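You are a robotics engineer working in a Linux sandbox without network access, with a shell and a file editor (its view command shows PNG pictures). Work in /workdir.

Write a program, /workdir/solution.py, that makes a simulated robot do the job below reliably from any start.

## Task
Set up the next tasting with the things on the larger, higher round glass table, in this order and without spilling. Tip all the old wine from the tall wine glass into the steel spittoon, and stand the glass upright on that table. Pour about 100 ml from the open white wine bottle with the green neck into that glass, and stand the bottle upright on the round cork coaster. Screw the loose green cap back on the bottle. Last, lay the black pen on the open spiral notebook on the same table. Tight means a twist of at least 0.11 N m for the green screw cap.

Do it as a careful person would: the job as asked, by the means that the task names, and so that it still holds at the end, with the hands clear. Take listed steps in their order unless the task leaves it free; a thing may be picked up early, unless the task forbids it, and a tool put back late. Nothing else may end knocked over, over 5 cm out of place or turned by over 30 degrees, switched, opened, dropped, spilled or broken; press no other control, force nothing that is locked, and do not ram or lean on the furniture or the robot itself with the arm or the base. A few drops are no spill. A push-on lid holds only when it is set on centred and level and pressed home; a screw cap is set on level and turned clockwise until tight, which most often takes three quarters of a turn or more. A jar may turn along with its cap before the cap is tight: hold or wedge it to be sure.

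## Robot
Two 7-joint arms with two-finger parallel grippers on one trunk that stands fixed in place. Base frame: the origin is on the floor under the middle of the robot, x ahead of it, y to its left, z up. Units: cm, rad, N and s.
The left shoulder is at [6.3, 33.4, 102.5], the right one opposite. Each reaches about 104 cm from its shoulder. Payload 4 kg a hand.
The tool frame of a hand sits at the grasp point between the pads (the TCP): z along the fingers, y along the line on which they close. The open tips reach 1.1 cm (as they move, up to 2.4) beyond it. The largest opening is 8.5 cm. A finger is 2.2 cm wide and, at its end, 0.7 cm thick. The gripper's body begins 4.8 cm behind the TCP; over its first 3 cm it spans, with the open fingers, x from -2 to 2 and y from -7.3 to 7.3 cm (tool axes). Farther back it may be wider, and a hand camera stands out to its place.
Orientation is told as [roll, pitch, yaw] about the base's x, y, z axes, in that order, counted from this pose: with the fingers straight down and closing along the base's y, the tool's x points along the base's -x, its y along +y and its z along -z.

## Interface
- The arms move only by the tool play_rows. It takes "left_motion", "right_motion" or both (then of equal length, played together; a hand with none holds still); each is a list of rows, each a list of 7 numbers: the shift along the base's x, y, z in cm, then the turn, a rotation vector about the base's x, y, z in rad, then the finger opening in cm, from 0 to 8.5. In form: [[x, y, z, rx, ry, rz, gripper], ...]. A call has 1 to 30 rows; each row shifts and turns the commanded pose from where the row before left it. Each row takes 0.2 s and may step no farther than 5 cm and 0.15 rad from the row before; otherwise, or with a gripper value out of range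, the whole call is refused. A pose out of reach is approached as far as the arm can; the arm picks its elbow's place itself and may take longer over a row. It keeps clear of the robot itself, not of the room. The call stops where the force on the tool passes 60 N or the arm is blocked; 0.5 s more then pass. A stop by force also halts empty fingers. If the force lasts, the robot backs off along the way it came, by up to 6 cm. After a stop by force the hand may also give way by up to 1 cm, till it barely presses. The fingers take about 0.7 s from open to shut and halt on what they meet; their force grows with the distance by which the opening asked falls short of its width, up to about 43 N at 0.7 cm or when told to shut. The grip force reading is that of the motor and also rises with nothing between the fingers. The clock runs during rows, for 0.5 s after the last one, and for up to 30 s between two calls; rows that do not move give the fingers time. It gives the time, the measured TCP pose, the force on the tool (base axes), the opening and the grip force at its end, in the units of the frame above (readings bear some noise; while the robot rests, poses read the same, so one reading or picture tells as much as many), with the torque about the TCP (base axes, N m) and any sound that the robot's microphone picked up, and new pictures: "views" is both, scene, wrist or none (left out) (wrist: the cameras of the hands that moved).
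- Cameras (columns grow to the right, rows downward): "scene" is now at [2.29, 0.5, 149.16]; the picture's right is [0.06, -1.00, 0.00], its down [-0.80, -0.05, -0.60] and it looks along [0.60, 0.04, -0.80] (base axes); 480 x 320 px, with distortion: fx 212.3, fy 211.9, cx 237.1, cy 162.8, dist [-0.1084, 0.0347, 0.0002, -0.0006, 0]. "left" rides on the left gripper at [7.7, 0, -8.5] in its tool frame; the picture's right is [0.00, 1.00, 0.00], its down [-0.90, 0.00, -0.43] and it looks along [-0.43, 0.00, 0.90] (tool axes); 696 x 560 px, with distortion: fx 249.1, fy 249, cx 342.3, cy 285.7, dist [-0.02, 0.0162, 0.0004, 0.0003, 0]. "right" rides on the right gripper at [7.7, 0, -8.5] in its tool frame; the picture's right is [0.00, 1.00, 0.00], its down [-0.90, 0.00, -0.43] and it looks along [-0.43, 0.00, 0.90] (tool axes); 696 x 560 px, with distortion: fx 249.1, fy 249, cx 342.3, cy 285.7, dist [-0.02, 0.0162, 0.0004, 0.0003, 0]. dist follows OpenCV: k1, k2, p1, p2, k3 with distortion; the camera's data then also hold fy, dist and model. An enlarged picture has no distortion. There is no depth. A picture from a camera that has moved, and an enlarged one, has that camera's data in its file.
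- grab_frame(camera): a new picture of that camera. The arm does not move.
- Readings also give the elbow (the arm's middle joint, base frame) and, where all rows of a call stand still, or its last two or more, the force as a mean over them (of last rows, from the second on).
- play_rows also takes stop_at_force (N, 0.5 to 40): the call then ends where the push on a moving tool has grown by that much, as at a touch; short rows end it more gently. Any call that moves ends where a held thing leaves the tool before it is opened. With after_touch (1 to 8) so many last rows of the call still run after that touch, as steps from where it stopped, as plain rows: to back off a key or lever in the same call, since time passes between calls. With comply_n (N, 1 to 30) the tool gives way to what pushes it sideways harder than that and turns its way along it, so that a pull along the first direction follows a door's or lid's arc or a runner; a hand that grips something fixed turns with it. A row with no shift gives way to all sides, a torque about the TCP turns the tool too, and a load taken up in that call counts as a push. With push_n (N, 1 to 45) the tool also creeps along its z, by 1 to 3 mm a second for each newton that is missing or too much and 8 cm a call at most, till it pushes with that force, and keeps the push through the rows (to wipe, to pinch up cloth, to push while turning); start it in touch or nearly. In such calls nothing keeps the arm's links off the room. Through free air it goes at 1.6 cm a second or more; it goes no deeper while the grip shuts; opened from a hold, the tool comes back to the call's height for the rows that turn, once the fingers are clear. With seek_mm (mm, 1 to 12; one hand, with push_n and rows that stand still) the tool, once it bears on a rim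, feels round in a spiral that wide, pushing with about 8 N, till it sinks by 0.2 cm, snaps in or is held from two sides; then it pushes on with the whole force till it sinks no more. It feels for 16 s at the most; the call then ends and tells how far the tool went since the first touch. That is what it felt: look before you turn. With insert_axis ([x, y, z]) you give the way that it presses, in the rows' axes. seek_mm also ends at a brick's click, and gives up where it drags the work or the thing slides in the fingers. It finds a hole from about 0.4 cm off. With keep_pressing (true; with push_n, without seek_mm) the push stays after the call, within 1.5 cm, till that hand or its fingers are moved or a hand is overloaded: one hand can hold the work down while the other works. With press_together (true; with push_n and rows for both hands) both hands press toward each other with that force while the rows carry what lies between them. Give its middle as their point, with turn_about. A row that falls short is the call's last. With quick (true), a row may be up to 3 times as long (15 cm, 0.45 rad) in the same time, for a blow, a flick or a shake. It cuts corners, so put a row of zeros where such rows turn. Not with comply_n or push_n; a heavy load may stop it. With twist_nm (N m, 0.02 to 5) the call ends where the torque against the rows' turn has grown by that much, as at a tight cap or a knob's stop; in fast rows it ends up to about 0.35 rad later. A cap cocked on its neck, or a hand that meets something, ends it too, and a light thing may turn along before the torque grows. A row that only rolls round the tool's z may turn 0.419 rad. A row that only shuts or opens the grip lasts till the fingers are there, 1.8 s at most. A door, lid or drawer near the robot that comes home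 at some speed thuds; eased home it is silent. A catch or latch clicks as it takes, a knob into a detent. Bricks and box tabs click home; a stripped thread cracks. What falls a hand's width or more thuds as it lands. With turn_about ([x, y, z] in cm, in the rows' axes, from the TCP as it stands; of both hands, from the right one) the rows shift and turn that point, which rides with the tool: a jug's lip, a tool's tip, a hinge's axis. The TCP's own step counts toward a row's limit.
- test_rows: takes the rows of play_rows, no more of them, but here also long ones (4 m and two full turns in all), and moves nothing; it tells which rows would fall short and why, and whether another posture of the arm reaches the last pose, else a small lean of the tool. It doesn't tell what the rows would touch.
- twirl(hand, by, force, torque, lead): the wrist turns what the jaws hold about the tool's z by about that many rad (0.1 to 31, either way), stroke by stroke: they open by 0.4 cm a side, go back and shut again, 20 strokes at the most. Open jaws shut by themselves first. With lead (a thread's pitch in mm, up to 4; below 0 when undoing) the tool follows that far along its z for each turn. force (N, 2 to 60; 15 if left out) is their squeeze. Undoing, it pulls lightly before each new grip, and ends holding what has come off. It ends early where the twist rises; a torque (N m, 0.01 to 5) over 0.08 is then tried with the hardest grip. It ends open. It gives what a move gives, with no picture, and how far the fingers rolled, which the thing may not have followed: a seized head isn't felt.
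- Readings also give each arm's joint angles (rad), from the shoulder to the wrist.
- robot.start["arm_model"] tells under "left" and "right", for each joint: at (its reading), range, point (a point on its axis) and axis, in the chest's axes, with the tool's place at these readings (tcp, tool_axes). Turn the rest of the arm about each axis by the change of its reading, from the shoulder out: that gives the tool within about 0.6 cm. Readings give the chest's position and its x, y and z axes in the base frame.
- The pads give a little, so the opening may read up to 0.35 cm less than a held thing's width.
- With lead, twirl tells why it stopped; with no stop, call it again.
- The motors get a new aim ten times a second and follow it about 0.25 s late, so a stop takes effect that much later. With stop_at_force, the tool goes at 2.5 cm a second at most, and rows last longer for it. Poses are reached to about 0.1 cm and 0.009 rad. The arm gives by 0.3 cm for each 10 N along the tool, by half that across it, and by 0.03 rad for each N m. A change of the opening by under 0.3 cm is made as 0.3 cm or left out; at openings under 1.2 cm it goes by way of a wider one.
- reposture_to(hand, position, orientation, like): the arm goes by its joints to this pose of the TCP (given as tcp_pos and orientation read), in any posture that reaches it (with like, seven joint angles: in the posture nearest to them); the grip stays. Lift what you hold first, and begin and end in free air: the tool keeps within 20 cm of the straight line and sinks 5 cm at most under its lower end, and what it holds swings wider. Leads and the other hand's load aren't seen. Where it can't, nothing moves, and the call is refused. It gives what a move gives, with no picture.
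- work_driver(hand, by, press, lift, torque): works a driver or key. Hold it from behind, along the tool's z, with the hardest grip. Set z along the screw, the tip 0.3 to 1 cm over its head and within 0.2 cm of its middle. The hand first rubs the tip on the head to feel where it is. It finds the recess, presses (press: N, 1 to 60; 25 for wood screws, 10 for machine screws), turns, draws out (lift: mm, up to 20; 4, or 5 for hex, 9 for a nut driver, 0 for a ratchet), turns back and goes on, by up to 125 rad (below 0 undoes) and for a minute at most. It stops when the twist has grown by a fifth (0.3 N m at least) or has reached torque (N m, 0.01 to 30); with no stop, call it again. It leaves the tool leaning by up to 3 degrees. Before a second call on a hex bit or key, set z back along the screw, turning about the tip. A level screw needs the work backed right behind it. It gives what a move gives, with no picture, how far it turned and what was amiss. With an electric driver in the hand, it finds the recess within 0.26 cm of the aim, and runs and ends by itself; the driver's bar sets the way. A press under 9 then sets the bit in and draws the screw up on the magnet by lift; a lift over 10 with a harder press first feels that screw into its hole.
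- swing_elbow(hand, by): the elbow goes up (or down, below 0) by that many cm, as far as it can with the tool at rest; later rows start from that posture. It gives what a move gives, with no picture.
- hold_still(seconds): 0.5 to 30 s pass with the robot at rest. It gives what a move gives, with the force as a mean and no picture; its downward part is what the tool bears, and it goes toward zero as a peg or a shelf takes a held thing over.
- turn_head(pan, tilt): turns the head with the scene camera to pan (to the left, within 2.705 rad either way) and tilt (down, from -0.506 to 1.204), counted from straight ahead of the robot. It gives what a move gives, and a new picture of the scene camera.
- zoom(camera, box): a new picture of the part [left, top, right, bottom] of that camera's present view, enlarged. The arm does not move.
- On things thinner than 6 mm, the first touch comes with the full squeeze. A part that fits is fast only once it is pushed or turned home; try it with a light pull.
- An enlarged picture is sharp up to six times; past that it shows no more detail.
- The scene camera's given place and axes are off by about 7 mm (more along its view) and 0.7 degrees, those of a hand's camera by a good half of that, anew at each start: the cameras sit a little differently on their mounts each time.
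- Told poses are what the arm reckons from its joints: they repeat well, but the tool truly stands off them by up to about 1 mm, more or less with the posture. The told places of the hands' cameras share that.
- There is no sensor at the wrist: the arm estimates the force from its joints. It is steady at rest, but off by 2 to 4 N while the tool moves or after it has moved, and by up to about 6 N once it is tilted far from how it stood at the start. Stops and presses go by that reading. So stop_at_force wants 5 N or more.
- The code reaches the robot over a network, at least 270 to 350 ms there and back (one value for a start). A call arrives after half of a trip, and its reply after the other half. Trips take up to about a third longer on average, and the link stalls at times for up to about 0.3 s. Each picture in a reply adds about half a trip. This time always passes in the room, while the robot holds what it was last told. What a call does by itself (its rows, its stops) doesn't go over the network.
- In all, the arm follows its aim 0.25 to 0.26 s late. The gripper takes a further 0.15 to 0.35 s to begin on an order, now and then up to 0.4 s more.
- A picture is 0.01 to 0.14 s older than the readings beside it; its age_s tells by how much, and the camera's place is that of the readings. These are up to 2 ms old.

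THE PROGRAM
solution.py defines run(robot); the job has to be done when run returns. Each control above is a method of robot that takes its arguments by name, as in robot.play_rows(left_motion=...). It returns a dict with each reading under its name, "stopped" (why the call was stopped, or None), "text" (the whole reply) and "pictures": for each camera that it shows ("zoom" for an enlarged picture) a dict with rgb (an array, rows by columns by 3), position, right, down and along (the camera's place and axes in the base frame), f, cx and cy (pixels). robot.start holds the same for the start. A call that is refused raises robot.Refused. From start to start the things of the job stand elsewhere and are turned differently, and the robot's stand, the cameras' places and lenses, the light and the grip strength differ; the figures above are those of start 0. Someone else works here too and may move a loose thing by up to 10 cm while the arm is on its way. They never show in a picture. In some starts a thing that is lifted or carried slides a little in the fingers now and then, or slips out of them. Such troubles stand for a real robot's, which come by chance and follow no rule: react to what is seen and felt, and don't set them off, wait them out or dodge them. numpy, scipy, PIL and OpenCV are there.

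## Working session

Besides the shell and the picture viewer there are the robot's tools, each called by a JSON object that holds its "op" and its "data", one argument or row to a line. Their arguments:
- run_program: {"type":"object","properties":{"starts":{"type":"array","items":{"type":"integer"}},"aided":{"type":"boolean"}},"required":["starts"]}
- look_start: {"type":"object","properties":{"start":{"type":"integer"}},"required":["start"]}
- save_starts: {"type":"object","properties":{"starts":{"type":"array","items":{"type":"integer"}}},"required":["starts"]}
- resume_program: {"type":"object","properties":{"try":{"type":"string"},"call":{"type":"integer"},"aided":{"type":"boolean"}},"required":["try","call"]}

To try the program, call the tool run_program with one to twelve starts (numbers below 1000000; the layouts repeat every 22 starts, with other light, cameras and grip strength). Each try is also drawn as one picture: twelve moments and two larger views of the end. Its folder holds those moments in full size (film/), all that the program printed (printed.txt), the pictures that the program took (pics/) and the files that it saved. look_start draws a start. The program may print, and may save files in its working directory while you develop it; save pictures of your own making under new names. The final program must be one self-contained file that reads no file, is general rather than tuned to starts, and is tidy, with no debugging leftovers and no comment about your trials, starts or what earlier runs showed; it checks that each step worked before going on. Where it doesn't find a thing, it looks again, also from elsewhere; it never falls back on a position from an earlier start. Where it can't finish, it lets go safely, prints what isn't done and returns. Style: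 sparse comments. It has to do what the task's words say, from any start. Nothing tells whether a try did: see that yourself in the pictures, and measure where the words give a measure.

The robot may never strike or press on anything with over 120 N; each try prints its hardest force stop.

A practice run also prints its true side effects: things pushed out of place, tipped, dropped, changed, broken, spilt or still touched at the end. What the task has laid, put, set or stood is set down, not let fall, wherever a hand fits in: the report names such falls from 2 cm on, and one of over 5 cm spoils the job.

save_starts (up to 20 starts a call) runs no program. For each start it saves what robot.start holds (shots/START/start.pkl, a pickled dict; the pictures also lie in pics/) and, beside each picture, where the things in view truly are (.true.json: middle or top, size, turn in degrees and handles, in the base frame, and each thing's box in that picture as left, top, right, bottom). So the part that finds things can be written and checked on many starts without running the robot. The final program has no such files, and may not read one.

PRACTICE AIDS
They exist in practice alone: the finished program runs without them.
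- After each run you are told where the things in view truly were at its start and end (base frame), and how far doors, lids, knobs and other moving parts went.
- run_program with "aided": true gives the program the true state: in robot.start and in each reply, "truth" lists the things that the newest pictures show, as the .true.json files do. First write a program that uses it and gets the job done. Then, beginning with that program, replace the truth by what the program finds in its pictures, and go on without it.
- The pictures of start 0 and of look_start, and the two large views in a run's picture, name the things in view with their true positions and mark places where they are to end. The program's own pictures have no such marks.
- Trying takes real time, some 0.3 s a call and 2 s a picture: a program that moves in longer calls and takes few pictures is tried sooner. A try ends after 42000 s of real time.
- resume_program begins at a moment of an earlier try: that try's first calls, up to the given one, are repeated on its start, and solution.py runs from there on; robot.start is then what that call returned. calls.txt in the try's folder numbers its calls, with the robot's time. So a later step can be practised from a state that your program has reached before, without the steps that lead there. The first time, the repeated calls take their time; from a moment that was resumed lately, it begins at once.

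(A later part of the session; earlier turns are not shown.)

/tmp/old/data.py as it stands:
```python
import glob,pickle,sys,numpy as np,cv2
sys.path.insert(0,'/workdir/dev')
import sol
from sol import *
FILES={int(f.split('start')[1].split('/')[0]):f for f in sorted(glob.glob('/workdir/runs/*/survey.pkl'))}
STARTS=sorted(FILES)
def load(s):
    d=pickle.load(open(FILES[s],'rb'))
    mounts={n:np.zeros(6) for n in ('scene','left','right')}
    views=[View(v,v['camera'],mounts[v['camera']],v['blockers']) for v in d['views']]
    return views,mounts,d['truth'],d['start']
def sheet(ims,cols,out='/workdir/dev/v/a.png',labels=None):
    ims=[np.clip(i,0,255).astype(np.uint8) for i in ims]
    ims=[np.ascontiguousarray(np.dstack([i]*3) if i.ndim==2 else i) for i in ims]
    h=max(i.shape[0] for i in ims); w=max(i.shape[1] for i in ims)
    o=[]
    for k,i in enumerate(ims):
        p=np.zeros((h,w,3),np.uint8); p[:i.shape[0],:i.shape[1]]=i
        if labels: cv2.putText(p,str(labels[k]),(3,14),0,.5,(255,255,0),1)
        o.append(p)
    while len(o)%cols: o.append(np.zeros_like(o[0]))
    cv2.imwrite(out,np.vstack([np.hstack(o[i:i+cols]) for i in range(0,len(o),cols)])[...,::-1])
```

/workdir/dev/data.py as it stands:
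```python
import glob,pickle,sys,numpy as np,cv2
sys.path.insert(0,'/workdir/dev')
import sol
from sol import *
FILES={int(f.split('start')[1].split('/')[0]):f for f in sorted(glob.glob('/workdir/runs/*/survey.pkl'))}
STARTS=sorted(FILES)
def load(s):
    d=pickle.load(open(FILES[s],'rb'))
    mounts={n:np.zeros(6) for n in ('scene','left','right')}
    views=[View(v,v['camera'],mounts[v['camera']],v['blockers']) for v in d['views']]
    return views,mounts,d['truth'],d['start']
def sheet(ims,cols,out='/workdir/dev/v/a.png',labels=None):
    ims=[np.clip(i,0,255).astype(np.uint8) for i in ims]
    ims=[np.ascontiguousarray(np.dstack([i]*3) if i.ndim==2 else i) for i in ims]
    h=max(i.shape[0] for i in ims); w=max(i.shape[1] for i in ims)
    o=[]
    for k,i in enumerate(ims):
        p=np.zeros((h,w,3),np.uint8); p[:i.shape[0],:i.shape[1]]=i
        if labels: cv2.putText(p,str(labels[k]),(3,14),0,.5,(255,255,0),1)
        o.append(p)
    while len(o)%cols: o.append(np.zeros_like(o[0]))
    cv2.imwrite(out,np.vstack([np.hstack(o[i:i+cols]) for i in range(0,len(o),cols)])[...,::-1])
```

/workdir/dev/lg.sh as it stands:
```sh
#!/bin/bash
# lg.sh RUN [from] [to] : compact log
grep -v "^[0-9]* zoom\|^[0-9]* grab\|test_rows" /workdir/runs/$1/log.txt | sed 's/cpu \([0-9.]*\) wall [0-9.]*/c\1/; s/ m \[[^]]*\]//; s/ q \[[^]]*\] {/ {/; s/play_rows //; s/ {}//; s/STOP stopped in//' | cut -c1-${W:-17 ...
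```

{"op": "run_program", "data": {
  "starts": [89,98,108,109],
  "aided": true
}}

```text
start 89: the program ran to its end; ended at 379 s after 245 calls; force stops 0; side effects: none; picture: runs/022_start89/film.png
truly, at the start (base frame, cm): wine glass middle [51.4, -17.2, 77.4], turned -83.0 degrees; steel spittoon middle [60.1, -9.0, 77.0], turned -89.0 degrees; high glass table top [60.0, 0.0, 66.0], turned -90.0 degrees; white wine bottle middle [41.0, 13.0, 81.7], turned 97.0 degrees; coaster middle [55.5, 1.8, 66.3], turned 159.0 degrees; open spiral notebook middle [79.4, 8.5, 66.7], turned -126.0 degrees
truly, at the end (base frame, cm): wine glass middle [39.5, -6.0, 77.4], turned -56.0 degrees; steel spittoon middle [67.4, -10.9, 76.4], turned -90.0 degrees; high glass table top [60.0, 0.0, 66.0], turned -90.0 degrees; white wine bottle middle [55.3, 2.2, 82.3], turned 75.0 degrees; coaster middle [55.6, 1.8, 66.3], turned 157.0 degrees; black ballpoint pen middle [76.4, 8.1, 67.5], turned 63.0 degrees; open spiral notebook middle [79.4, 8.5, 66.7], turned -126.0 degrees; green screw cap middle [55.3, 2.2, 97.4], turned -94.0 degrees
truly, parts that move: open spiral notebook cover turns from 180 (shut) to 0 (open) degrees: -3 at the start, -3 to -3 on the way, -3 at the end; black leather lounge chair turns from 0 (shut) to 360 (open) degrees: -0 at the start, -0 to -0 on the way, -0 at the end
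old wine 73 tippings 1
Setback: the fingers missed the spittoon.
The tasting is set up, with about 100 ml in the glass.

start 98: the program ran to its end; ended at 366 s after 226 calls; force stops 0; side effects: none; picture: runs/022_start98/film.png
truly, at the start (base frame, cm): wine glass middle [38.2, -14.1, 77.4], turned 90.0 degrees; steel spittoon middle [48.9, -10.7, 76.4], turned -90.0 degrees; high glass table top [50.0, 0.0, 66.0], turned -90.0 degrees; white wine bottle middle [33.0, 11.5, 81.7], turned -131.0 degrees; coaster middle [30.8, -2.3, 66.3], turned -164.0 degrees; black ballpoint pen middle [68.4, -14.7, 66.6], turned -5.0 degrees; open spiral notebook middle [68.4, 10.6, 66.6], turned 56.0 degrees
truly, at the end (base frame, cm): wine glass middle [35.4, -12.2, 77.4], turned 96.0 degrees; steel spittoon middle [48.9, -10.7, 76.4], turned -90.0 degrees; high glass table top [50.0, 0.0, 66.0], turned -90.0 degrees; white wine bottle middle [30.8, -1.9, 82.3], turned 148.0 degrees; coaster middle [30.9, -2.4, 66.3], turned -165.0 degrees; black ballpoint pen middle [66.4, 8.5, 67.5], turned 65.0 degrees; open spiral notebook middle [68.4, 10.6, 66.6], turned 56.0 degrees; green screw cap middle [30.8, -1.9, 97.4], turned -89.0 degrees
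truly, parts that move: open spiral notebook cover turns from 180 (shut) to 0 (open) degrees: -0 at the start, -0 to -0 on the way, -0 at the end; black leather lounge chair turns from 0 (shut) to 360 (open) degrees: -0 at the start, -0 to -0 on the way, -0 at the end
old wine 73 tippings 2
The tasting is set up, with about 100 ml in the glass.

start 108: the program ran to its end; ended at 373 s after 224 calls; force stops 0; side effects: none; picture: runs/022_start108/film.png
truly, at the start (base frame, cm): wine glass middle [67.4, -14.4, 77.4], turned -93.0 degrees; steel spittoon middle [55.0, -9.0, 76.4], turned -90.0 degrees; high glass table top [55.0, 0.0, 66.0], turned -90.0 degrees; white wine bottle middle [42.9, 18.5, 81.7], turned 91.0 degrees; coaster middle [36.5, -3.3, 66.3], turned -9.0 degrees; black ballpoint pen middle [47.6, 0.0, 66.6], turned 155.0 degrees; open spiral notebook middle [72.8, 10.0, 66.6], turned -99.0 degrees
truly, at the end (base frame, cm): wine glass middle [38.6, -14.0, 77.4], turned -115.0 degrees; steel spittoon middle [55.0, -9.0, 76.4], turned -90.0 degrees; high glass table top [55.0, 0.0, 66.0], turned -90.0 degrees; white wine bottle middle [36.6, -3.1, 82.3], turned 24.0 degrees; coaster middle [36.6, -3.4, 66.3], turned -11.0 degrees; black ballpoint pen middle [73.7, 10.0, 67.5], turned -109.0 degrees; open spiral notebook middle [72.8, 10.0, 66.6], turned -99.0 degrees; green screw cap middle [36.6, -3.1, 97.4], turned -99.0 degrees
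truly, parts that move: open spiral notebook cover turns from 180 (shut) to 0 (open) degrees: -0 at the start, -0 to -0 on the way, -0 at the end; black leather lounge chair turns from 0 (shut) to 360 (open) degrees: -0 at the start, -0 to -0 on the way, -0 at the end
old wine 71 tippings 2
The tasting is set up, with about 100 ml in the glass.

start 109: the program ran to its end; ended at 207 s after 142 calls; force stops 0; side effects: none; picture: runs/022_start109/film.png
truly, at the start (base frame, cm): wine glass middle [49.7, -6.3, 77.4], turned -85.0 degrees; steel spittoon middle [65.0, 1.0, 76.4], turned -90.0 degrees; high glass table top [65.0, 10.0, 66.0], turned -90.0 degrees; white wine bottle middle [52.9, 22.5, 81.7], turned -75.0 degrees; coaster middle [48.8, 8.8, 66.3], turned -14.0 degrees; black ballpoint pen middle [59.9, -5.9, 66.6], turned 24.0 degrees; open spiral notebook middle [82.5, 20.1, 66.6], turned -78.0 degrees
truly, at the end (base frame, cm): wine glass middle [50.2, -5.6, 77.6], turned -151.0 degrees; steel spittoon middle [65.0, 1.0, 76.4], turned -90.0 degrees; high glass table top [65.0, 10.0, 66.0], turned -90.0 degrees; white wine bottle middle [52.9, 22.5, 81.7], turned -75.0 degrees; coaster middle [48.8, 8.8, 66.3], turned -14.0 degrees; black ballpoint pen middle [59.9, -5.9, 66.6], turned 24.0 degrees; open spiral notebook middle [82.5, 20.1, 66.6], turned -78.0 degrees
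Setback: the glass has slid in the fingers.
Setback: the glass is not where it was.
Setback: the glass is not where it was.
Setback: the glass cannot be found.
Setback: the glass is not where it was.
Setback: the glass is not where it was.
Setback: the glass is not where it was.
Setback: the glass is not where it was.
Setback: the glass is not where it was.
Stopped because the glass is not where it was. Not done: standing the glass on the table; pouring 100 ml; standing the bottle on the coaster; setting the cap on the bottle; screwing the cap tight; laying the pen on the notebook; seeing that the spittoon is in its place; looking it all over with the hands away.
```

```bash
cd /workdir; W=230 dev/lg.sh 022_start109 8 90
```

```text
14 c0.2 t 29.5 left rows 10 p [49.78,32.85,109.32] o [0.0,0.0,3.14] f [0.9,-1.0,0.9] g 8.53
15 reposture_to c0.0 t 35.0 left rows 0 p [67.89,57.77,121.6] o [-1.12,0.68,2.23] f [2.6,-2.6,2.6] g 8.53 {'hand': 'left'}
16 reposture_to c0.0 t 40.2 left rows 0 p [47.12,31.14,106.53] o [-1.36,1.28,0.88] f [3.2,0.9,2.5] g 8.53 {'hand': 'left'}
17 c0.0 t 43.1 right rows 10 p [49.75,-32.88,109.24] o [-0.0,0.0,-3.14] f [0.6,-0.6,-1.2] g 4.51
18 reposture_to c0.0 t 48.6 right rows 0 p [67.86,-57.83,121.6] o [1.12,0.68,-2.23] f [1.1,0.4,0.8] g 4.51 {'hand': 'right'}
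19 reposture_to c0.0 t 53.9 right rows 0 p [47.13,-31.19,106.5] o [1.37,1.28,-0.88] f [-4.1,1.3,-0.2] g 4.51 {'hand': 'right'}
21 c0.0 t 57.8 right rows 13 p [43.9,-12.77,73.68] o [0.0,1.42,-2.3] f [-5.5,1.2,0.7] g 4.51
# begin right the glass 0
# watch lost set() err {'glass': [0.15, 0.08], 'spittoon': [0.36, -0.18], 'bottle': [0.59, 0.02], 'coaster': [0.43, 0.03], 'pen': [0.62, -1.08], 'cap': [0.63, -0.12]}
# inspect glass moved [0.12, -0.12, 0.0] support [0.52, 177.0] err [0.27, -0.04]
27 c0.0 t 63.1 right rows 9 p [50.02,-6.27,72.27] o [0.0,1.42,-2.3] f [-4.5,-1.5,0.8] g 4.51
28 c0.0 t 65.0 right rows 1 p [50.01,-6.3,72.3] o [0.0,1.42,-2.3] f [-4.7,-0.8,1.3] g 0.61
29 c0.0 t 67.2 right rows 6 p [49.16,-6.73,75.8] o [0.0,1.42,-2.3] f [-5.4,0.3,-2.3] g 0.61
# watch lost set() err {'spittoon': [0.36, -0.18], 'bottle': [0.59, 0.02], 'coaster': [0.43, 0.03], 'pen': [0.62, -1.08], 'cap': [0.63, -0.12]}
34 c0.0 t 72.8 right rows 10 p [69.97,-16.0,87.28] o [0.0,1.42,-2.88] f [-4.5,0.3,-1.7] g 0.61
# begin right the spittoon 33
# watch lost set() err {'spittoon': [0.36, -0.18], 'bottle': [0.59, 0.02], 'coaster': [0.43, 0.03], 'pen': [0.62, -1.08], 'cap': [0.63, -0.12]}
# held err [1.48, 0.47]
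# in_hand glass True [[1.372, 0.286, 0.899], [0.013, -0.142, 0.005]]
# Setback: the glass has slid in the fingers.
# held err [0.83, -0.11]
# in_hand glass True [[-0.654, -0.584, -1.208], [-0.004, 0.118, -0.002]]
# watch lost set() err {'spittoon': [0.36, -0.18], 'bottle': [0.59, 0.02], 'coaster': [0.43, 0.03], 'pen': [0.62, -1.08], 'cap': [0.63, -0.12]}
47 c0.0 t 81.0 right rows 1 p [69.31,-15.68,86.92] o [0.02,1.39,-2.85] f [-2.6,0.6,-1.9] g 0.61
# begin right the spittoon 31
# watch lost set() err {'spittoon': [0.36, -0.18], 'bottle': [0.59, 0.02], 'coaster': [0.43, 0.03], 'pen': [0.62, -1.08], 'cap': [0.63, -0.12]}
# held err [0.53, -0.36]
# in_hand glass True [[0.0, 0.0, 0.0], [0.0, 0.0, 0.0]]
# inspect spittoon moved [0.34, 0.01, 0.35] support [0.59, 196.0] err [0.62, -0.13]
56 c0.1 t 87.5 right rows 6 p [69.57,-15.55,87.31] o [1.05,1.22,-1.85] f [-3.0,1.1,-0.7] g 0.61
57 hold_still c0.0 t 90.8  {'seconds': 2.5}
58 c0.0 t 92.4 right rows 4 p [69.55,-15.64,87.23] o [0.03,1.4,-2.85] f [-4.5,1.7,-0.9] g 0.61
# done empty_glass 92.4 
# watch lost set() err {'spittoon': [0.62, -0.13], 'bottle': [0.59, 0.02], 'coaster': [0.43, 0.03], 'pen': [0.62, -1.08], 'cap': [0.63, -0.12]}
# held err [0.58, -0.42]
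# in_hand glass True [[0.0, 0.0, 0.0], [0.0, 0.0, 0.0]]
65 c0.0 t 99.8 right rows 10 p [49.8,-5.6,76.14] o [0.03,1.39,-2.29] f [-2.9,0.9,-2.4] g 0.61
# begin right a place for the glass 15
# watch lost set() err {'spittoon': [0.62, -0.13], 'bottle': [0.59, 0.02], 'coaster': [0.43, 0.03], 'pen': [0.62, -1.08], 'cap': [0.63, -0.12]}
69 c0.2 t 105.6 right rows 20 p [49.88,-5.61,72.34] o [0.03,1.4,-2.29] f [-6.3,0.2,0.7] g 0.61 {'stop_at_force': 7}  row 16 (right hand): the force on the tool changed by as much as was asked; the commanded pose now lies on the ro
70 c0.0 t 107.2 right rows 1 p [49.89,-5.62,72.35] o [0.01,1.39,-2.3] f [-5.9,0.6,0.8] g 4.47
71 c0.0 t 109.2 right rows 6 p [43.83,-12.12,73.84] o [0.01,1.39,-2.31] f [-4.5,2.0,1.9] g 4.47
# inspect glass FAILED [50.57, -5.61, 66.0]
# Setback: the glass is not where it was.
# watch lost {'glass'} err {'glass': [0.37, -0.01], 'spittoon': [0.62, -0.13], 'bottle': [0.59, 0.02], 'coaster': [0.43, 0.03], 'pen': [0.62, -1.08], 'cap': [0.63, -0.12]}
78 reposture_to c0.7 t 118.4 left rows 0 p [67.93,57.77,121.64] o [-1.12,0.69,2.22] f [3.6,-1.2,-1.5] g 8.53 {'hand': 'left'}
79 reposture_to c0.0 t 123.8 left rows 0 p [49.8,32.89,109.25] o [-0.0,0.0,3.14] f [1.3,0.0,0.6] g 8.53 {'hand': 'left'}
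80 c0.0 t 126.6 left rows 10 p [56.44,30.79,111.0] o [0.0,-0.0,-2.27] f [0.6,-0.1,1.4] g 8.53
82 c0.0 t 135.0 right rows 30 p [49.33,-39.03,145.71] o [0.01,1.39,-2.31] f [-4.4,0.3,1.2] g 4.47
83 c0.0 t 139.6 right rows 19 p [47.24,-31.23,110.53] o [0.01,1.39,-2.31] f [-4.9,1.0,1.3] g 4.47
84 c0.0 t 141.5 right rows 5 p [47.28,-31.3,106.58] o [1.34,1.27,-0.91] f [-3.8,-0.9,2.5] g 4.47
85 reposture_to c0.0 t 146.9 right rows 0 p [67.88,-57.77,121.53] o [1.12,0.68,-2.22] f [-1.1,0.2,-1.6] g 4.47 {'hand': 'right'}
86 reposture_to c0.0 t 152.3 right rows 0 p [49.83,-32.82,109.25] o [-0.0,-0.0,-3.14] f [0.0,-0.9,-1.5] g 4.47 {'hand': 'right'}
87 c0.0 t 155.2 right rows 10 p [56.4,-11.24,110.93] o [0.01,0.0,2.27] f [0.0,0.0,-1.7] g 4.47
# inspect glass FAILED [50.98, -5.48, 66.0]
# Setback: the glass is not where it was.
# watch lost {'glass'} err {'glass': [1.58, -0.18], 'spittoon': [0.62, -0.13], 'bottle': [0.59, 0.02], 'coaster': [0.43, 0.03], 'pen': [0.62, -1.08], 'cap': [0.63, -0.12]}
97 c0.7 t 162.1 left rows 1 p [56.42,30.82,111.02] o [0.0,-0.0,-2.27] f [1.3,-1.4,4.8] g 8.53
98 c0.0 t 163.1 right rows 1 p [56.4,-11.28,110.94] o [0.0,0.0,2.28] f [-0.1,0.1,-1.6] g 4.47
102 c0.5 t 167.6 left rows 8 p [68.36,23.71,108.89] o [-0.0,-0.0,-2.96] f [0.7,-1.7,2.4] g 8.53
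106 c1.1 t 174.3 left rows 17 p [45.41,25.81,108.99] o [0.0,-0.01,-1.22] f [0.9,-2.8,3.3] g 8.53
107 c0.0 t 177.3 right rows 11 p [45.41,-6.32,108.97] o [-0.0,0.0,1.22] f [0.2,0.9,-2.6] g 4.47
# Setback: the glass cannot be found.
# watch {'glass': [-1.0, 14.6]} lost set() err {'glass': [0.31, 14.34], 'spittoon': [0.62, -0.13], 'bottle': [0.59, 0.02], 'coaster': [0.43, 0.03], 'pen': [0.62, -1.08], 'cap': [0.63, -0.12]}
# inspect glass FAILED [50.01, 9.14, 66.6]
# Setback: the glass is not where it was.
# watch lost set() err {'glass': [0.01, 14.54], 'spittoon': [0.62, -0.13], 'bottle': [0.59, 0.02], 'coaster': [0.43, 0.03], 'pen': [0.62, -1.08], 'cap': [0.63, -0.12]}
# inspect glass FAILED [50.01, 9.14, 66.6]
# Setback: the glass is not where it was.
# watch lost set() err {'glass': [-0.15, 14.75], 'spittoon': [0.62, -0.13], 'bottle': [0.59, 0.02], 'coaster': [0.43, 0.03], 'pen': [0.62, -1.08], 'cap': [0.63, -0.12]}
# inspect glass FAILED [49.95, 9.25, 66.6]
# Setback: the glass is not where it was.
# watch lost set() err {'glass': [0.15, 14.45], 'spittoon': [0.51, -0.17], 'bottle': [0.59, 0.02], 'coaster': [0.43, 0.03], 'pen': [0.62, -1.08], 'cap': [0.63, -0.12]}
# inspect glass FAILED [49.95, 9.25, 66.6]
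# Setback: the glass is not where it was.
# watch lost set() err {'glass': [-0.15, 14.65], 'spittoon': [0.51, -0.17], 'bottle': [0.59, 0.02], 'coaster': [0.43, 0.03], 'pen': [0.62, -1.08], 'cap': [0.63, -0.12]}
# inspect glass FAILED [49.95, 9.25, 66.6]
# Setback: the glass is not where it was.
# done stand_glass 177.3 the glass is not where it was
# Stopped because the glass is not where it was. Not done: standing the glass on the table; pouring 100 ml; standing the bottle on the coaster; setting the cap on the bottle; screwing the cap tight; laying the pen on the notebook;
# done leave_off 177.3 
141 c0.1 t 202.2 left rows 19 p [49.81,32.83,109.21] o [0.0,0.0,-3.14] f [-0.9,-0.3,3.0] g 8.53
142 c0.0 t 206.7 right rows 18 p [49.81,-32.9,109.22] o [0.0,0.0,3.14] f [2.3,0.5,-2.9] g 4.47
```

View /workdir/runs/022_start109/film.png

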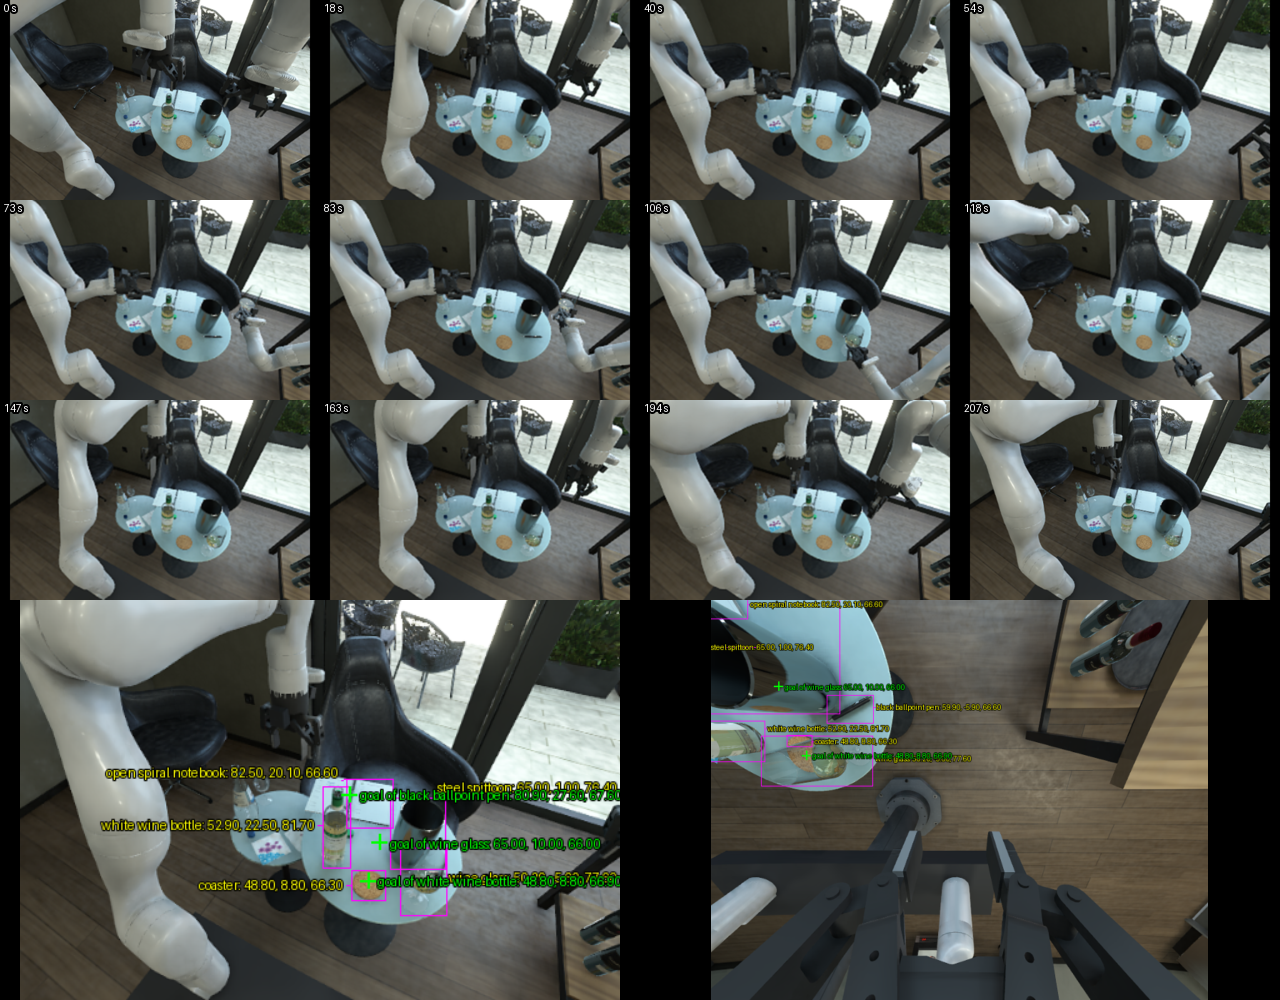

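```bash
cd /workdir && W=200 dev/lg.sh 022_start89 | grep -n "" | sed -n '/done screw_cap/,$p' | cut -c1-200 | head -70; W=200 dev/lg.sh 022_start89 | grep "still\|in_hand\|held err\|inspect glass"
```

```text
110:# done screw_cap 253.7 
111:151 c0.0 t 259.4 left rows 24 p [49.77,32.98,108.62] o [0.01,0.0,3.14] f [1.0,-1.4,-1.1] g 5.21
112:# watch lost set() err {'glass': [0.07, 0.21], 'spittoon': [-0.25, 0.14], 'bottle': [0.23, -0.05], 'coaster': [-0.1, -0.1], 'pen': [-0.73, -0.04]}
113:# watch lost set() err {'glass': [0.07, 0.21], 'spittoon': [-0.25, 0.14], 'bottle': [0.23, -0.05], 'coaster': [-0.1, -0.1], 'pen': [-0.73, -0.04]}
114:159 c0.0 t 265.7 right rows 9 p [63.56,-8.43,95.89] o [-0.13,0.03,1.57] f [0.9,0.0,-0.8] g 3.01
115:# begin right the spittoon 9
116:# watch {'pen': [0.6, -0.1]} lost set() err {'glass': [0.07, 0.21], 'spittoon': [-0.25, 0.14], 'bottle': [0.23, -0.05], 'coaster': [-0.1, -0.1], 'pen': [-0.11, -0.19]}
117:# inspect spittoon moved [-0.12, -0.25, 0.35] support [0.69, 172.0] err [-0.33, 0.03]
118:165 c0.0 t 271.0 right rows 10 p [64.75,-8.72,87.34] o [-0.13,0.04,1.57] f [-0.4,-0.1,-1.7] g 3.01
119:166 c0.0 t 272.7 right rows 1 p [64.74,-8.71,87.39] o [-0.13,0.04,1.57] f [-0.5,-0.5,-0.8] g 0.73
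120:167 c0.0 t 274.6 right rows 5 p [64.8,-8.66,89.89] o [-0.13,0.04,1.57] f [1.2,1.5,-7.9] g 0.73
121:169 c0.0 t 277.2 right rows 5 p [58.19,-9.94,88.38] o [0.0,0.0,1.58] f [-0.6,-0.1,-5.2] g 0.73
122:# begin right a place for the spittoon 10
123:# watch lost set() err {'glass': [0.07, 0.21], 'bottle': [0.23, -0.05], 'coaster': [-0.1, -0.1], 'pen': [-0.21, -0.19]}
124:173 c0.1 t 281.8 right rows 18 p [58.14,-9.95,86.14] o [0.02,-0.0,1.58] f [0.6,-0.7,-4.7] g 0.73 {'stop_at_force': 7}  row 11 (right hand): the force on the tool changed by as much as was asked; t
125:174 c0.0 t 283.5 right rows 14 p [58.22,-9.93,86.14] o [0.02,-0.0,1.58] f [-0.2,0.5,-6.4] g 0.73 {'stop_at_force': 7}  row 4 (right hand): the force on the tool changed by as much as was asked; th
126:175 c0.0 t 284.9 right rows 1 p [58.1,-9.93,86.13] o [0.01,-0.0,1.58] f [0.9,-0.3,-1.3] g 3.01
127:176 c0.0 t 287.0 right rows 6 p [58.36,-9.99,95.16] o [0.01,-0.0,1.58] f [-0.5,-0.6,0.5] g 3.01
128:# inspect spittoon moved [0.62, -0.27, 0.43] support [0.71, 160.0] err [-0.07, -0.06]
129:# watch lost set() err {'glass': [0.07, 0.21], 'spittoon': [-0.07, -0.06], 'bottle': [0.23, -0.05], 'coaster': [-0.1, -0.1], 'pen': [-0.21, -0.19]}
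130:182 c0.1 t 293.7 right rows 16 p [49.74,-32.91,109.2] o [-0.02,0.0,3.13] f [1.1,1.8,-1.7] g 3.01
131:184 c0.0 t 298.6 right rows 14 p [62.03,-20.59,75.26] o [-0.02,0.52,-1.82] f [1.1,1.2,-0.3] g 2.59
132:# begin right the pen 83
133:# watch lost set() err {'glass': [0.07, 0.21], 'spittoon': [-0.07, -0.06], 'bottle': [0.23, -0.05], 'coaster': [-0.1, -0.1], 'pen': [-0.21, -0.19]}
134:# inspect pen moved [0.21, -0.05, 0.0] support [0.93, 28.0] err [0.0, -0.24]
135:189 c0.0 t 303.2 right rows 8 p [62.73,-18.77,68.76] o [-0.02,0.52,-1.81] f [-0.2,1.6,-1.1] g 2.59
136:190 c0.0 t 304.8 right rows 1 p [62.72,-18.67,68.77] o [-0.02,0.52,-1.81] f [1.6,0.2,-0.9] g 1.08
137:191 c0.0 t 306.6 right rows 5 p [62.73,-18.66,71.81] o [-0.02,0.52,-1.8] f [0.2,-2.0,-1.6] g 1.08
138:193 c0.0 t 313.8 right rows 27 p [74.63,2.69,80.44] o [-0.03,0.52,2.68] f [-0.5,1.0,-1.9] g 1.08
139:194 c0.0 t 315.6 right rows 5 p [72.41,10.01,74.77] o [-0.04,0.52,2.68] f [-0.7,1.4,-1.9] g 1.08
140:# begin right the notebook 16
141:# watch {'spittoon': [0.3, 1.0]} lost set() err {'glass': [0.07, 0.21], 'spittoon': [0.22, 0.22], 'bottle': [0.23, -0.05], 'coaster': [-0.1, -0.1]}
142:# inspect notebook moved [-0.12, 0.02, 0.0] support [0.57, 49.0] err None
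143:199 c0.0 t 320.0 right rows 7 p [72.3,10.12,69.83] o [-0.04,0.52,2.66] f [-1.2,3.1,-1.2] g 1.08
144:200 c0.0 t 321.4 right rows 1 p [72.25,10.18,69.84] o [-0.04,0.52,2.66] f [-0.3,2.1,-0.9] g 2.59
145:201 c0.0 t 323.4 right rows 6 p [68.15,12.08,77.71] o [-0.04,0.52,2.66] f [-1.2,0.9,-3.2] g 2.59
146:# inspect pen moved [-0.0, -0.01, 0.0] support [0.93, 28.0] err [-0.18, 0.11]
147:# done lay_pen 323.4 
148:# watch {'spittoon': [-0.6, -0.6]} lost set() err {'glass': [0.07, 0.21], 'spittoon': [0.25, -0.08], 'bottle': [0.23, -0.05], 'coaster': [-0.1, -0.1], 'pen': [-0.18, 0.11]}
149:207 c0.0 t 332.9 right rows 29 p [61.56,-13.28,95.06] o [0.03,-0.03,1.57] f [-0.1,-0.4,-0.2] g 3.01
150:208 c0.0 t 334.6 right rows 4 p [59.41,-10.49,94.42] o [0.03,-0.03,1.57] f [2.7,0.4,0.0] g 3.01
151:# begin right the spittoon 1
152:# watch {'spittoon': [0.3, -0.3]} lost set() err {'glass': [0.07, 0.21], 'spittoon': [-0.01, -0.04], 'bottle': [0.23, -0.05], 'coaster': [-0.1, -0.1], 'pen': [-0.18, 0.11]}
153:# inspect spittoon moved [-0.07, 0.02, -0.17] support [0.8, 159.0] err [-0.06, -0.06]
154:214 c0.0 t 340.6 right rows 13 p [58.24,-9.99,85.98] o [-0.02,0.01,1.57] f [-0.3,1.6,0.8] g 3.01
155:215 c0.0 t 342.2 right rows 1 p [58.24,-9.99,85.99] o [-0.02,0.01,1.57] f [-0.2,1.8,0.8] g 0.0
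156:216 c0.0 t 343.6 right rows 1 p [58.24,-9.99,85.99] o [-0.02,0.0,1.57] f [-0.2,1.7,0.6] g 3.01
157:217 c0.0 t 346.2 right rows 9 p [58.17,-9.99,95.1] o [-0.02,0.01,1.57] f [1.7,0.6,1.6] g 3.01
158:# Setback: the fingers missed the spittoon.
159:# watch {'spittoon': [7.4, -2.0]} lost set() err {'glass': [0.07, 0.21], 'spittoon': [-0.03, -0.05], 'bottle': [0.23, -0.05], 'coaster': [-0.1, -0.1], 'pen': [-0.18, 0.11]}
160:222 c0.0 t 350.7 right rows 7 p [54.64,-9.17,94.92] o [-0.01,-0.0,1.05] f [1.6,0.8,-0.2] g 3.01
161:# begin right the spittoon 0
162:# watch lost set() err {'glass': [0.07, 0.21], 'spittoon': [-0.03, -0.05], 'bottle': [0.23, -0.05], 'coaster': [-0.1, -0.1], 'pen': [-0.18, 0.11]}
163:# inspect spittoon moved [-0.14, 0.02, 0.36] support [0.75, 157.0] err [-0.09, -0.05]
164:228 c0.0 t 356.2 right rows 10 p [54.57,-9.19,86.28] o [0.0,-0.0,1.05] f [1.1,-0.7,0.0] g 3.01
165:229 c0.0 t 357.9 right rows 1 p [54.58,-9.15,86.28] o [0.0,-0.0,1.05] f [0.1,0.4,-0.1] g 0.59
166:230 c0.0 t 359.7 right rows 5 p [54.57,-9.15,88.78] o [0.0,-0.0,1.04] f [1.8,0.9,-6.9] g 0.59
167:232 c0.0 t 362.3 right rows 5 p [62.11,-8.01,88.07] o [-0.03,-0.01,1.04] f [0.3,0.6,-6.3] g 0.59
168:# begin right a place for the spittoon 0
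169:# watch lost set() err {'glass': [0.07, 0.21], 'bottle': [0.23, -0.05], 'coaster': [-0.1, -0.1], 'pen': [-0.18, 0.11]}
170:236 c0.1 t 366.4 right rows 18 p [62.11,-7.97,86.28] o [-0.03,-0.01,1.04] f [-0.1,0.1,-3.2] g 0.59 {'stop_at_force': 7}  row 9 (right hand): the force on the tool changed by as much as was asked; 
171:237 c0.0 t 368.2 right rows 14 p [62.13,-7.93,86.28] o [-0.03,-0.0,1.05] f [0.2,1.0,-2.8] g 0.59 {'stop_at_force': 7}  row 5 (right hand): the force on the tool changed by as much as was asked; th
172:238 c0.0 t 369.6 right rows 1 p [62.17,-8.0,86.33] o [-0.03,-0.0,1.05] f [0.9,0.1,-0.8] g 3.01
173:239 c0.0 t 371.6 right rows 6 p [61.93,-7.9,95.31] o [-0.03,-0.0,1.05] f [-1.0,0.7,-2.2] g 3.01
174:# inspect spittoon moved [-0.59, 0.21, 0.41] support [0.76, 165.0] err [-0.14, -0.11]
175:# done return_spittoon 371.6 
176:242 c0.1 t 377.5 right rows 20 p [49.82,-32.88,109.27] o [0.0,0.0,3.14] f [0.9,2.2,1.4] g 3.01
177:# watch lost set() err {'glass': [0.07, 0.21], 'spittoon': [-0.14, -0.11], 'bottle': [0.23, -0.05], 'coaster': [-0.1, -0.1], 'pen': [-0.18, 0.11]}
178:# done look_over 377.5 
179:# The tasting is set up, with about 100 ml in the glass.
# inspect glass moved [0.08, -0.06, 0.0] support [0.67, 178.0] err [0.07, -0.1]
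# held err [0.0, -0.04]
# in_hand glass True [[0.0, 0.0, 0.0], [0.0, 0.0, 0.0]]
44 hold_still c0.0 t 83.2  {'seconds': 2.5}
# held err [-0.06, -0.02]
# in_hand glass True [[0.0, 0.0, 0.0], [0.0, 0.0, 0.0]]
# inspect glass moved [0.18, -0.03, 0.0] support [0.44, 218.0] err [0.15, -0.08]
# still 0.0
# inspect glass moved [-0.08, 0.3, 0.0] support [0.49, 215.0] err [0.07, 0.21]
# held err [7.19, 5.13]
# in_hand bottle True [[0.056, 0.036, 0.071], [0.007, 0.004, 0.005]]
# still 72.79
# held err [0.26, -0.06]
# in_hand cap True [[0.254, -0.082, -0.025], [-0.0, -0.0, -0.0]]
```

```bash
cd /workdir && cat dev/dmp.py dev/pic.py; ls runs/022_start109/*.pkl; head -20 runs/022_start109/log.txt | cut -c1-200; for r in runs/022*; do awk '/wall/{for(i=1;i<=NF;i++) if($i=="wall") s+=$(i+1)} END{print s/60}' $r/log.txt; done
```

```text
from data import *
import glob,pickle
def ld(f):
    d=pickle.load(open(f,'rb')); V=[]
    for p in d['views']:
        v=View.__new__(View); v.__dict__.update(p); v.rgb=v.rgb.astype(np.float32); V.append(v)
    d['views']=V; return d
def dumps(run,tag): return sorted(glob.glob(f'/workdir/runs/{run}/dump_*_{tag}.pkl'))
def rect(v,foot,z0=8,z1=17,w=5.5,k=.03):
    h,a=np.arange(z1,z0,-k),np.arange(-w,w,k)
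    P=foot+h[:,None,None]*UP+a[:,None]*heading(bearing(foot-v.position)-90)
    return v.sample(P)[0].astype(np.uint8),h
R18=[f'018_start{s}' for s in (75,76,79,86,85,73,67,74)]
from data import *
import json
def pic(run,name,camera='left',mount=None):
    b=f'/workdir/runs/{run}/pics/{name}'; j=json.load(open(b+'.json'))
    rgb=cv2.imread(b+'.png')[...,::-1].copy()
    j=j.get('camera',j) if isinstance(j.get('camera'),dict) else j
    p=dict(j,rgb=rgb)
    v=View(p,camera,np.zeros(6) if mount is None else mount,np.array([[0,0,-99.,0]])); v.table_colour=TABLE_COLOUR
    return v
def overlay(v,name,place,im=None,k=1,col=(255,0,0)):
    im=cv2.resize(v.rgb.astype(np.uint8),None,fx=k,fy=k) if im is None else im
    for part in outline(name,carry(np.linalg.inv(place),v.position)):
        if len(part[1]):
            for u in v.project(carry(place,part[1])): cv2.circle(im,(int((u[0]+.5)*k),int((u[1]+.5)*k)),1,col,-1)
    return im
CAM=pose((7.7,0,-8.5),np.array([[0,1,0],[-.903,0,-.43],[-.43,0,.903]]).T)
def load_run(run,names,arms={}):
    """views with own-hand blockers and shared mounts"""
    M={c:np.zeros(6) for c in CAMERAS}; V={}
    for n in names:
        v=pic(run,n); p=v.told_position
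        v.camera='scene' if p[2]>140 and p[0]<10 else 'left' if (n.endswith('left') or p[1]>8) else 'right'; v.mount=M[v.camera]; V[n]=v
    return V,M
runs/022_start109/dump_001_glass.pkl
runs/022_start109/dump_002_glass.pkl
runs/022_start109/dump_003_glass.pkl
runs/022_start109/dump_004_glass.pkl
runs/022_start109/dump_005_glass.pkl
runs/022_start109/dump_006_glass.pkl
runs/022_start109/dump_007_glass.pkl
runs/022_start109/dump_008_glass.pkl
runs/022_start109/dump_009_glass.pkl
runs/022_start109/dump_010_glass.pkl
runs/022_start109/dump_011_glass.pkl
runs/022_start109/dump_012_glass.pkl
1 zoom cpu 0.1 wall 0.8 t 0.0  {'camera': 'scene', 'box': [187, 114, 408, 261]}
2 zoom cpu 0.0 wall 1.5 t 0.0  {'camera': 'left', 'box': [163, 211, 447, 440]}
3 zoom cpu 0.0 wall 1.3 t 0.0  {'camera': 'right', 'box': [268, 195, 577, 444]}
4 play_rows cpu 0.0 wall 6.4 t 8.5 left rows 30 p [53.07,27.81,113.23] o [0.0,-0.0,-2.86] f [2.5,-1.2,0.7] m [0.05,0.47,-0.04] g 8.53 q [0.45,0.42,0.61,1.1,-0.24,1.69,-0.2] {}
5 play_rows cpu 0.0 wall 2.2 t 10.6 left rows 6 p [55.89,31.06,111.0] o [0.0,-0.0,-2.27] f [2.1,-0.9,1.4] m [-0.05,0.16,0.03] g 8.53 q [0.43,0.51,0.75,1.08,-0.34,1.67,-0.65] {}
6 play_rows cpu 0.0 wall 6.7 t 17.5 right rows 30 p [53.24,-9.65,112.29] o [-0.01,-0.0,2.86] f [1.6,0.4,-3.3] m [-0.08,0.18,-0.05] g 8.53 q [0.74,0.57,0.64,0.9,-0.34,1.76,-0.53] {}
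7 play_rows cpu 0.0 wall 2.2 t 19.6 right rows 6 p [55.85,-11.04,110.97] o [-0.0,0.0,2.27] f [0.5,0.0,-1.7] m [0.0,0.09,-0.14] g 8.53 q [0.72,0.63,0.74,0.87,-0.42,1.76,-1.04] {}
8 zoom cpu 0.0 wall 0.9 t 19.6  {'camera': 'scene', 'box': [187, 114, 408, 261]}
9 zoom cpu 0.0 wall 1.3 t 19.6  {'camera': 'left', 'box': [220, 42, 696, 424]}
10 zoom cpu 0.0 wall 1.4 t 19.6  {'camera': 'right', 'box': [0, 43, 474, 425]}
# done survey 19.6 
# done clear_coaster 19.6 
11 zoom cpu 5.6 wall 4.0 t 19.6  {'camera': 'scene', 'box': [187, 115, 410, 264]}
12 zoom cpu 0.0 wall 1.2 t 19.6  {'camera': 'left', 'box': [201, 25, 696, 423]}
13 zoom cpu 0.0 wall 1.3 t 19.6  {'camera': 'right', 'box': [0, 36, 488, 428]}
# watch {} lost set() err {'glass': [0.15, 0.08], 'spittoon': [0.36, -0.18], 'bottle': [0.59, 0.02], 'coaster': [0.43, 0.03], 'pen': [0.62, -1.08]}
14 play_rows cpu 0.2 wall 2.9 t 29.5 left rows 10 p [49.78,32.85,109.32] o [0.0,0.0,3.14] f [0.9,-1.0,0.9] m [0.02,0.23,0.16] g 8.53 q [0.38,0.32,0.55,1.36,-0.17,1.51,0.16] {}
15 reposture_to cpu 0.0 wall 4.8 t 35.0 left rows 0 p [67.89,57.77,121.6] o [-1.12,0.68,2.23] f [2.6,-2.6,2.6] m [-0.12,0.49,0.55] g 8.53 q [-0.46,0.2,-0.08,1.74,0.72,-0.04,0.14] {'hand': 'left'}
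16 reposture_to cpu 0.0 wall 4.8 t 40.2 left rows 0 p [47.12,31.14,106.53] o [-1.36,1.28,0.88] f [3.2,0.9,2.5] m [-0.06,0.4,-0.34] g 8.53 q [-0.82,0.55,-0.03,2.3,1.7,-1.53,-0.01] {'hand': 'left'}
17 play_rows cpu 0.0 wall 3.0 t 43.1 right rows 10 p [49.75,-32.88,109.24] o [-0.0,0.0,-3.14] f [0.6,-0.6,-1.2] m [0.09,-0.02,-0.13] g 4.51 q [0.42,0.32,0.61,1.37,-0.18,1.5,0.18] {}
10.095
26.895
9.49333
10.08
```

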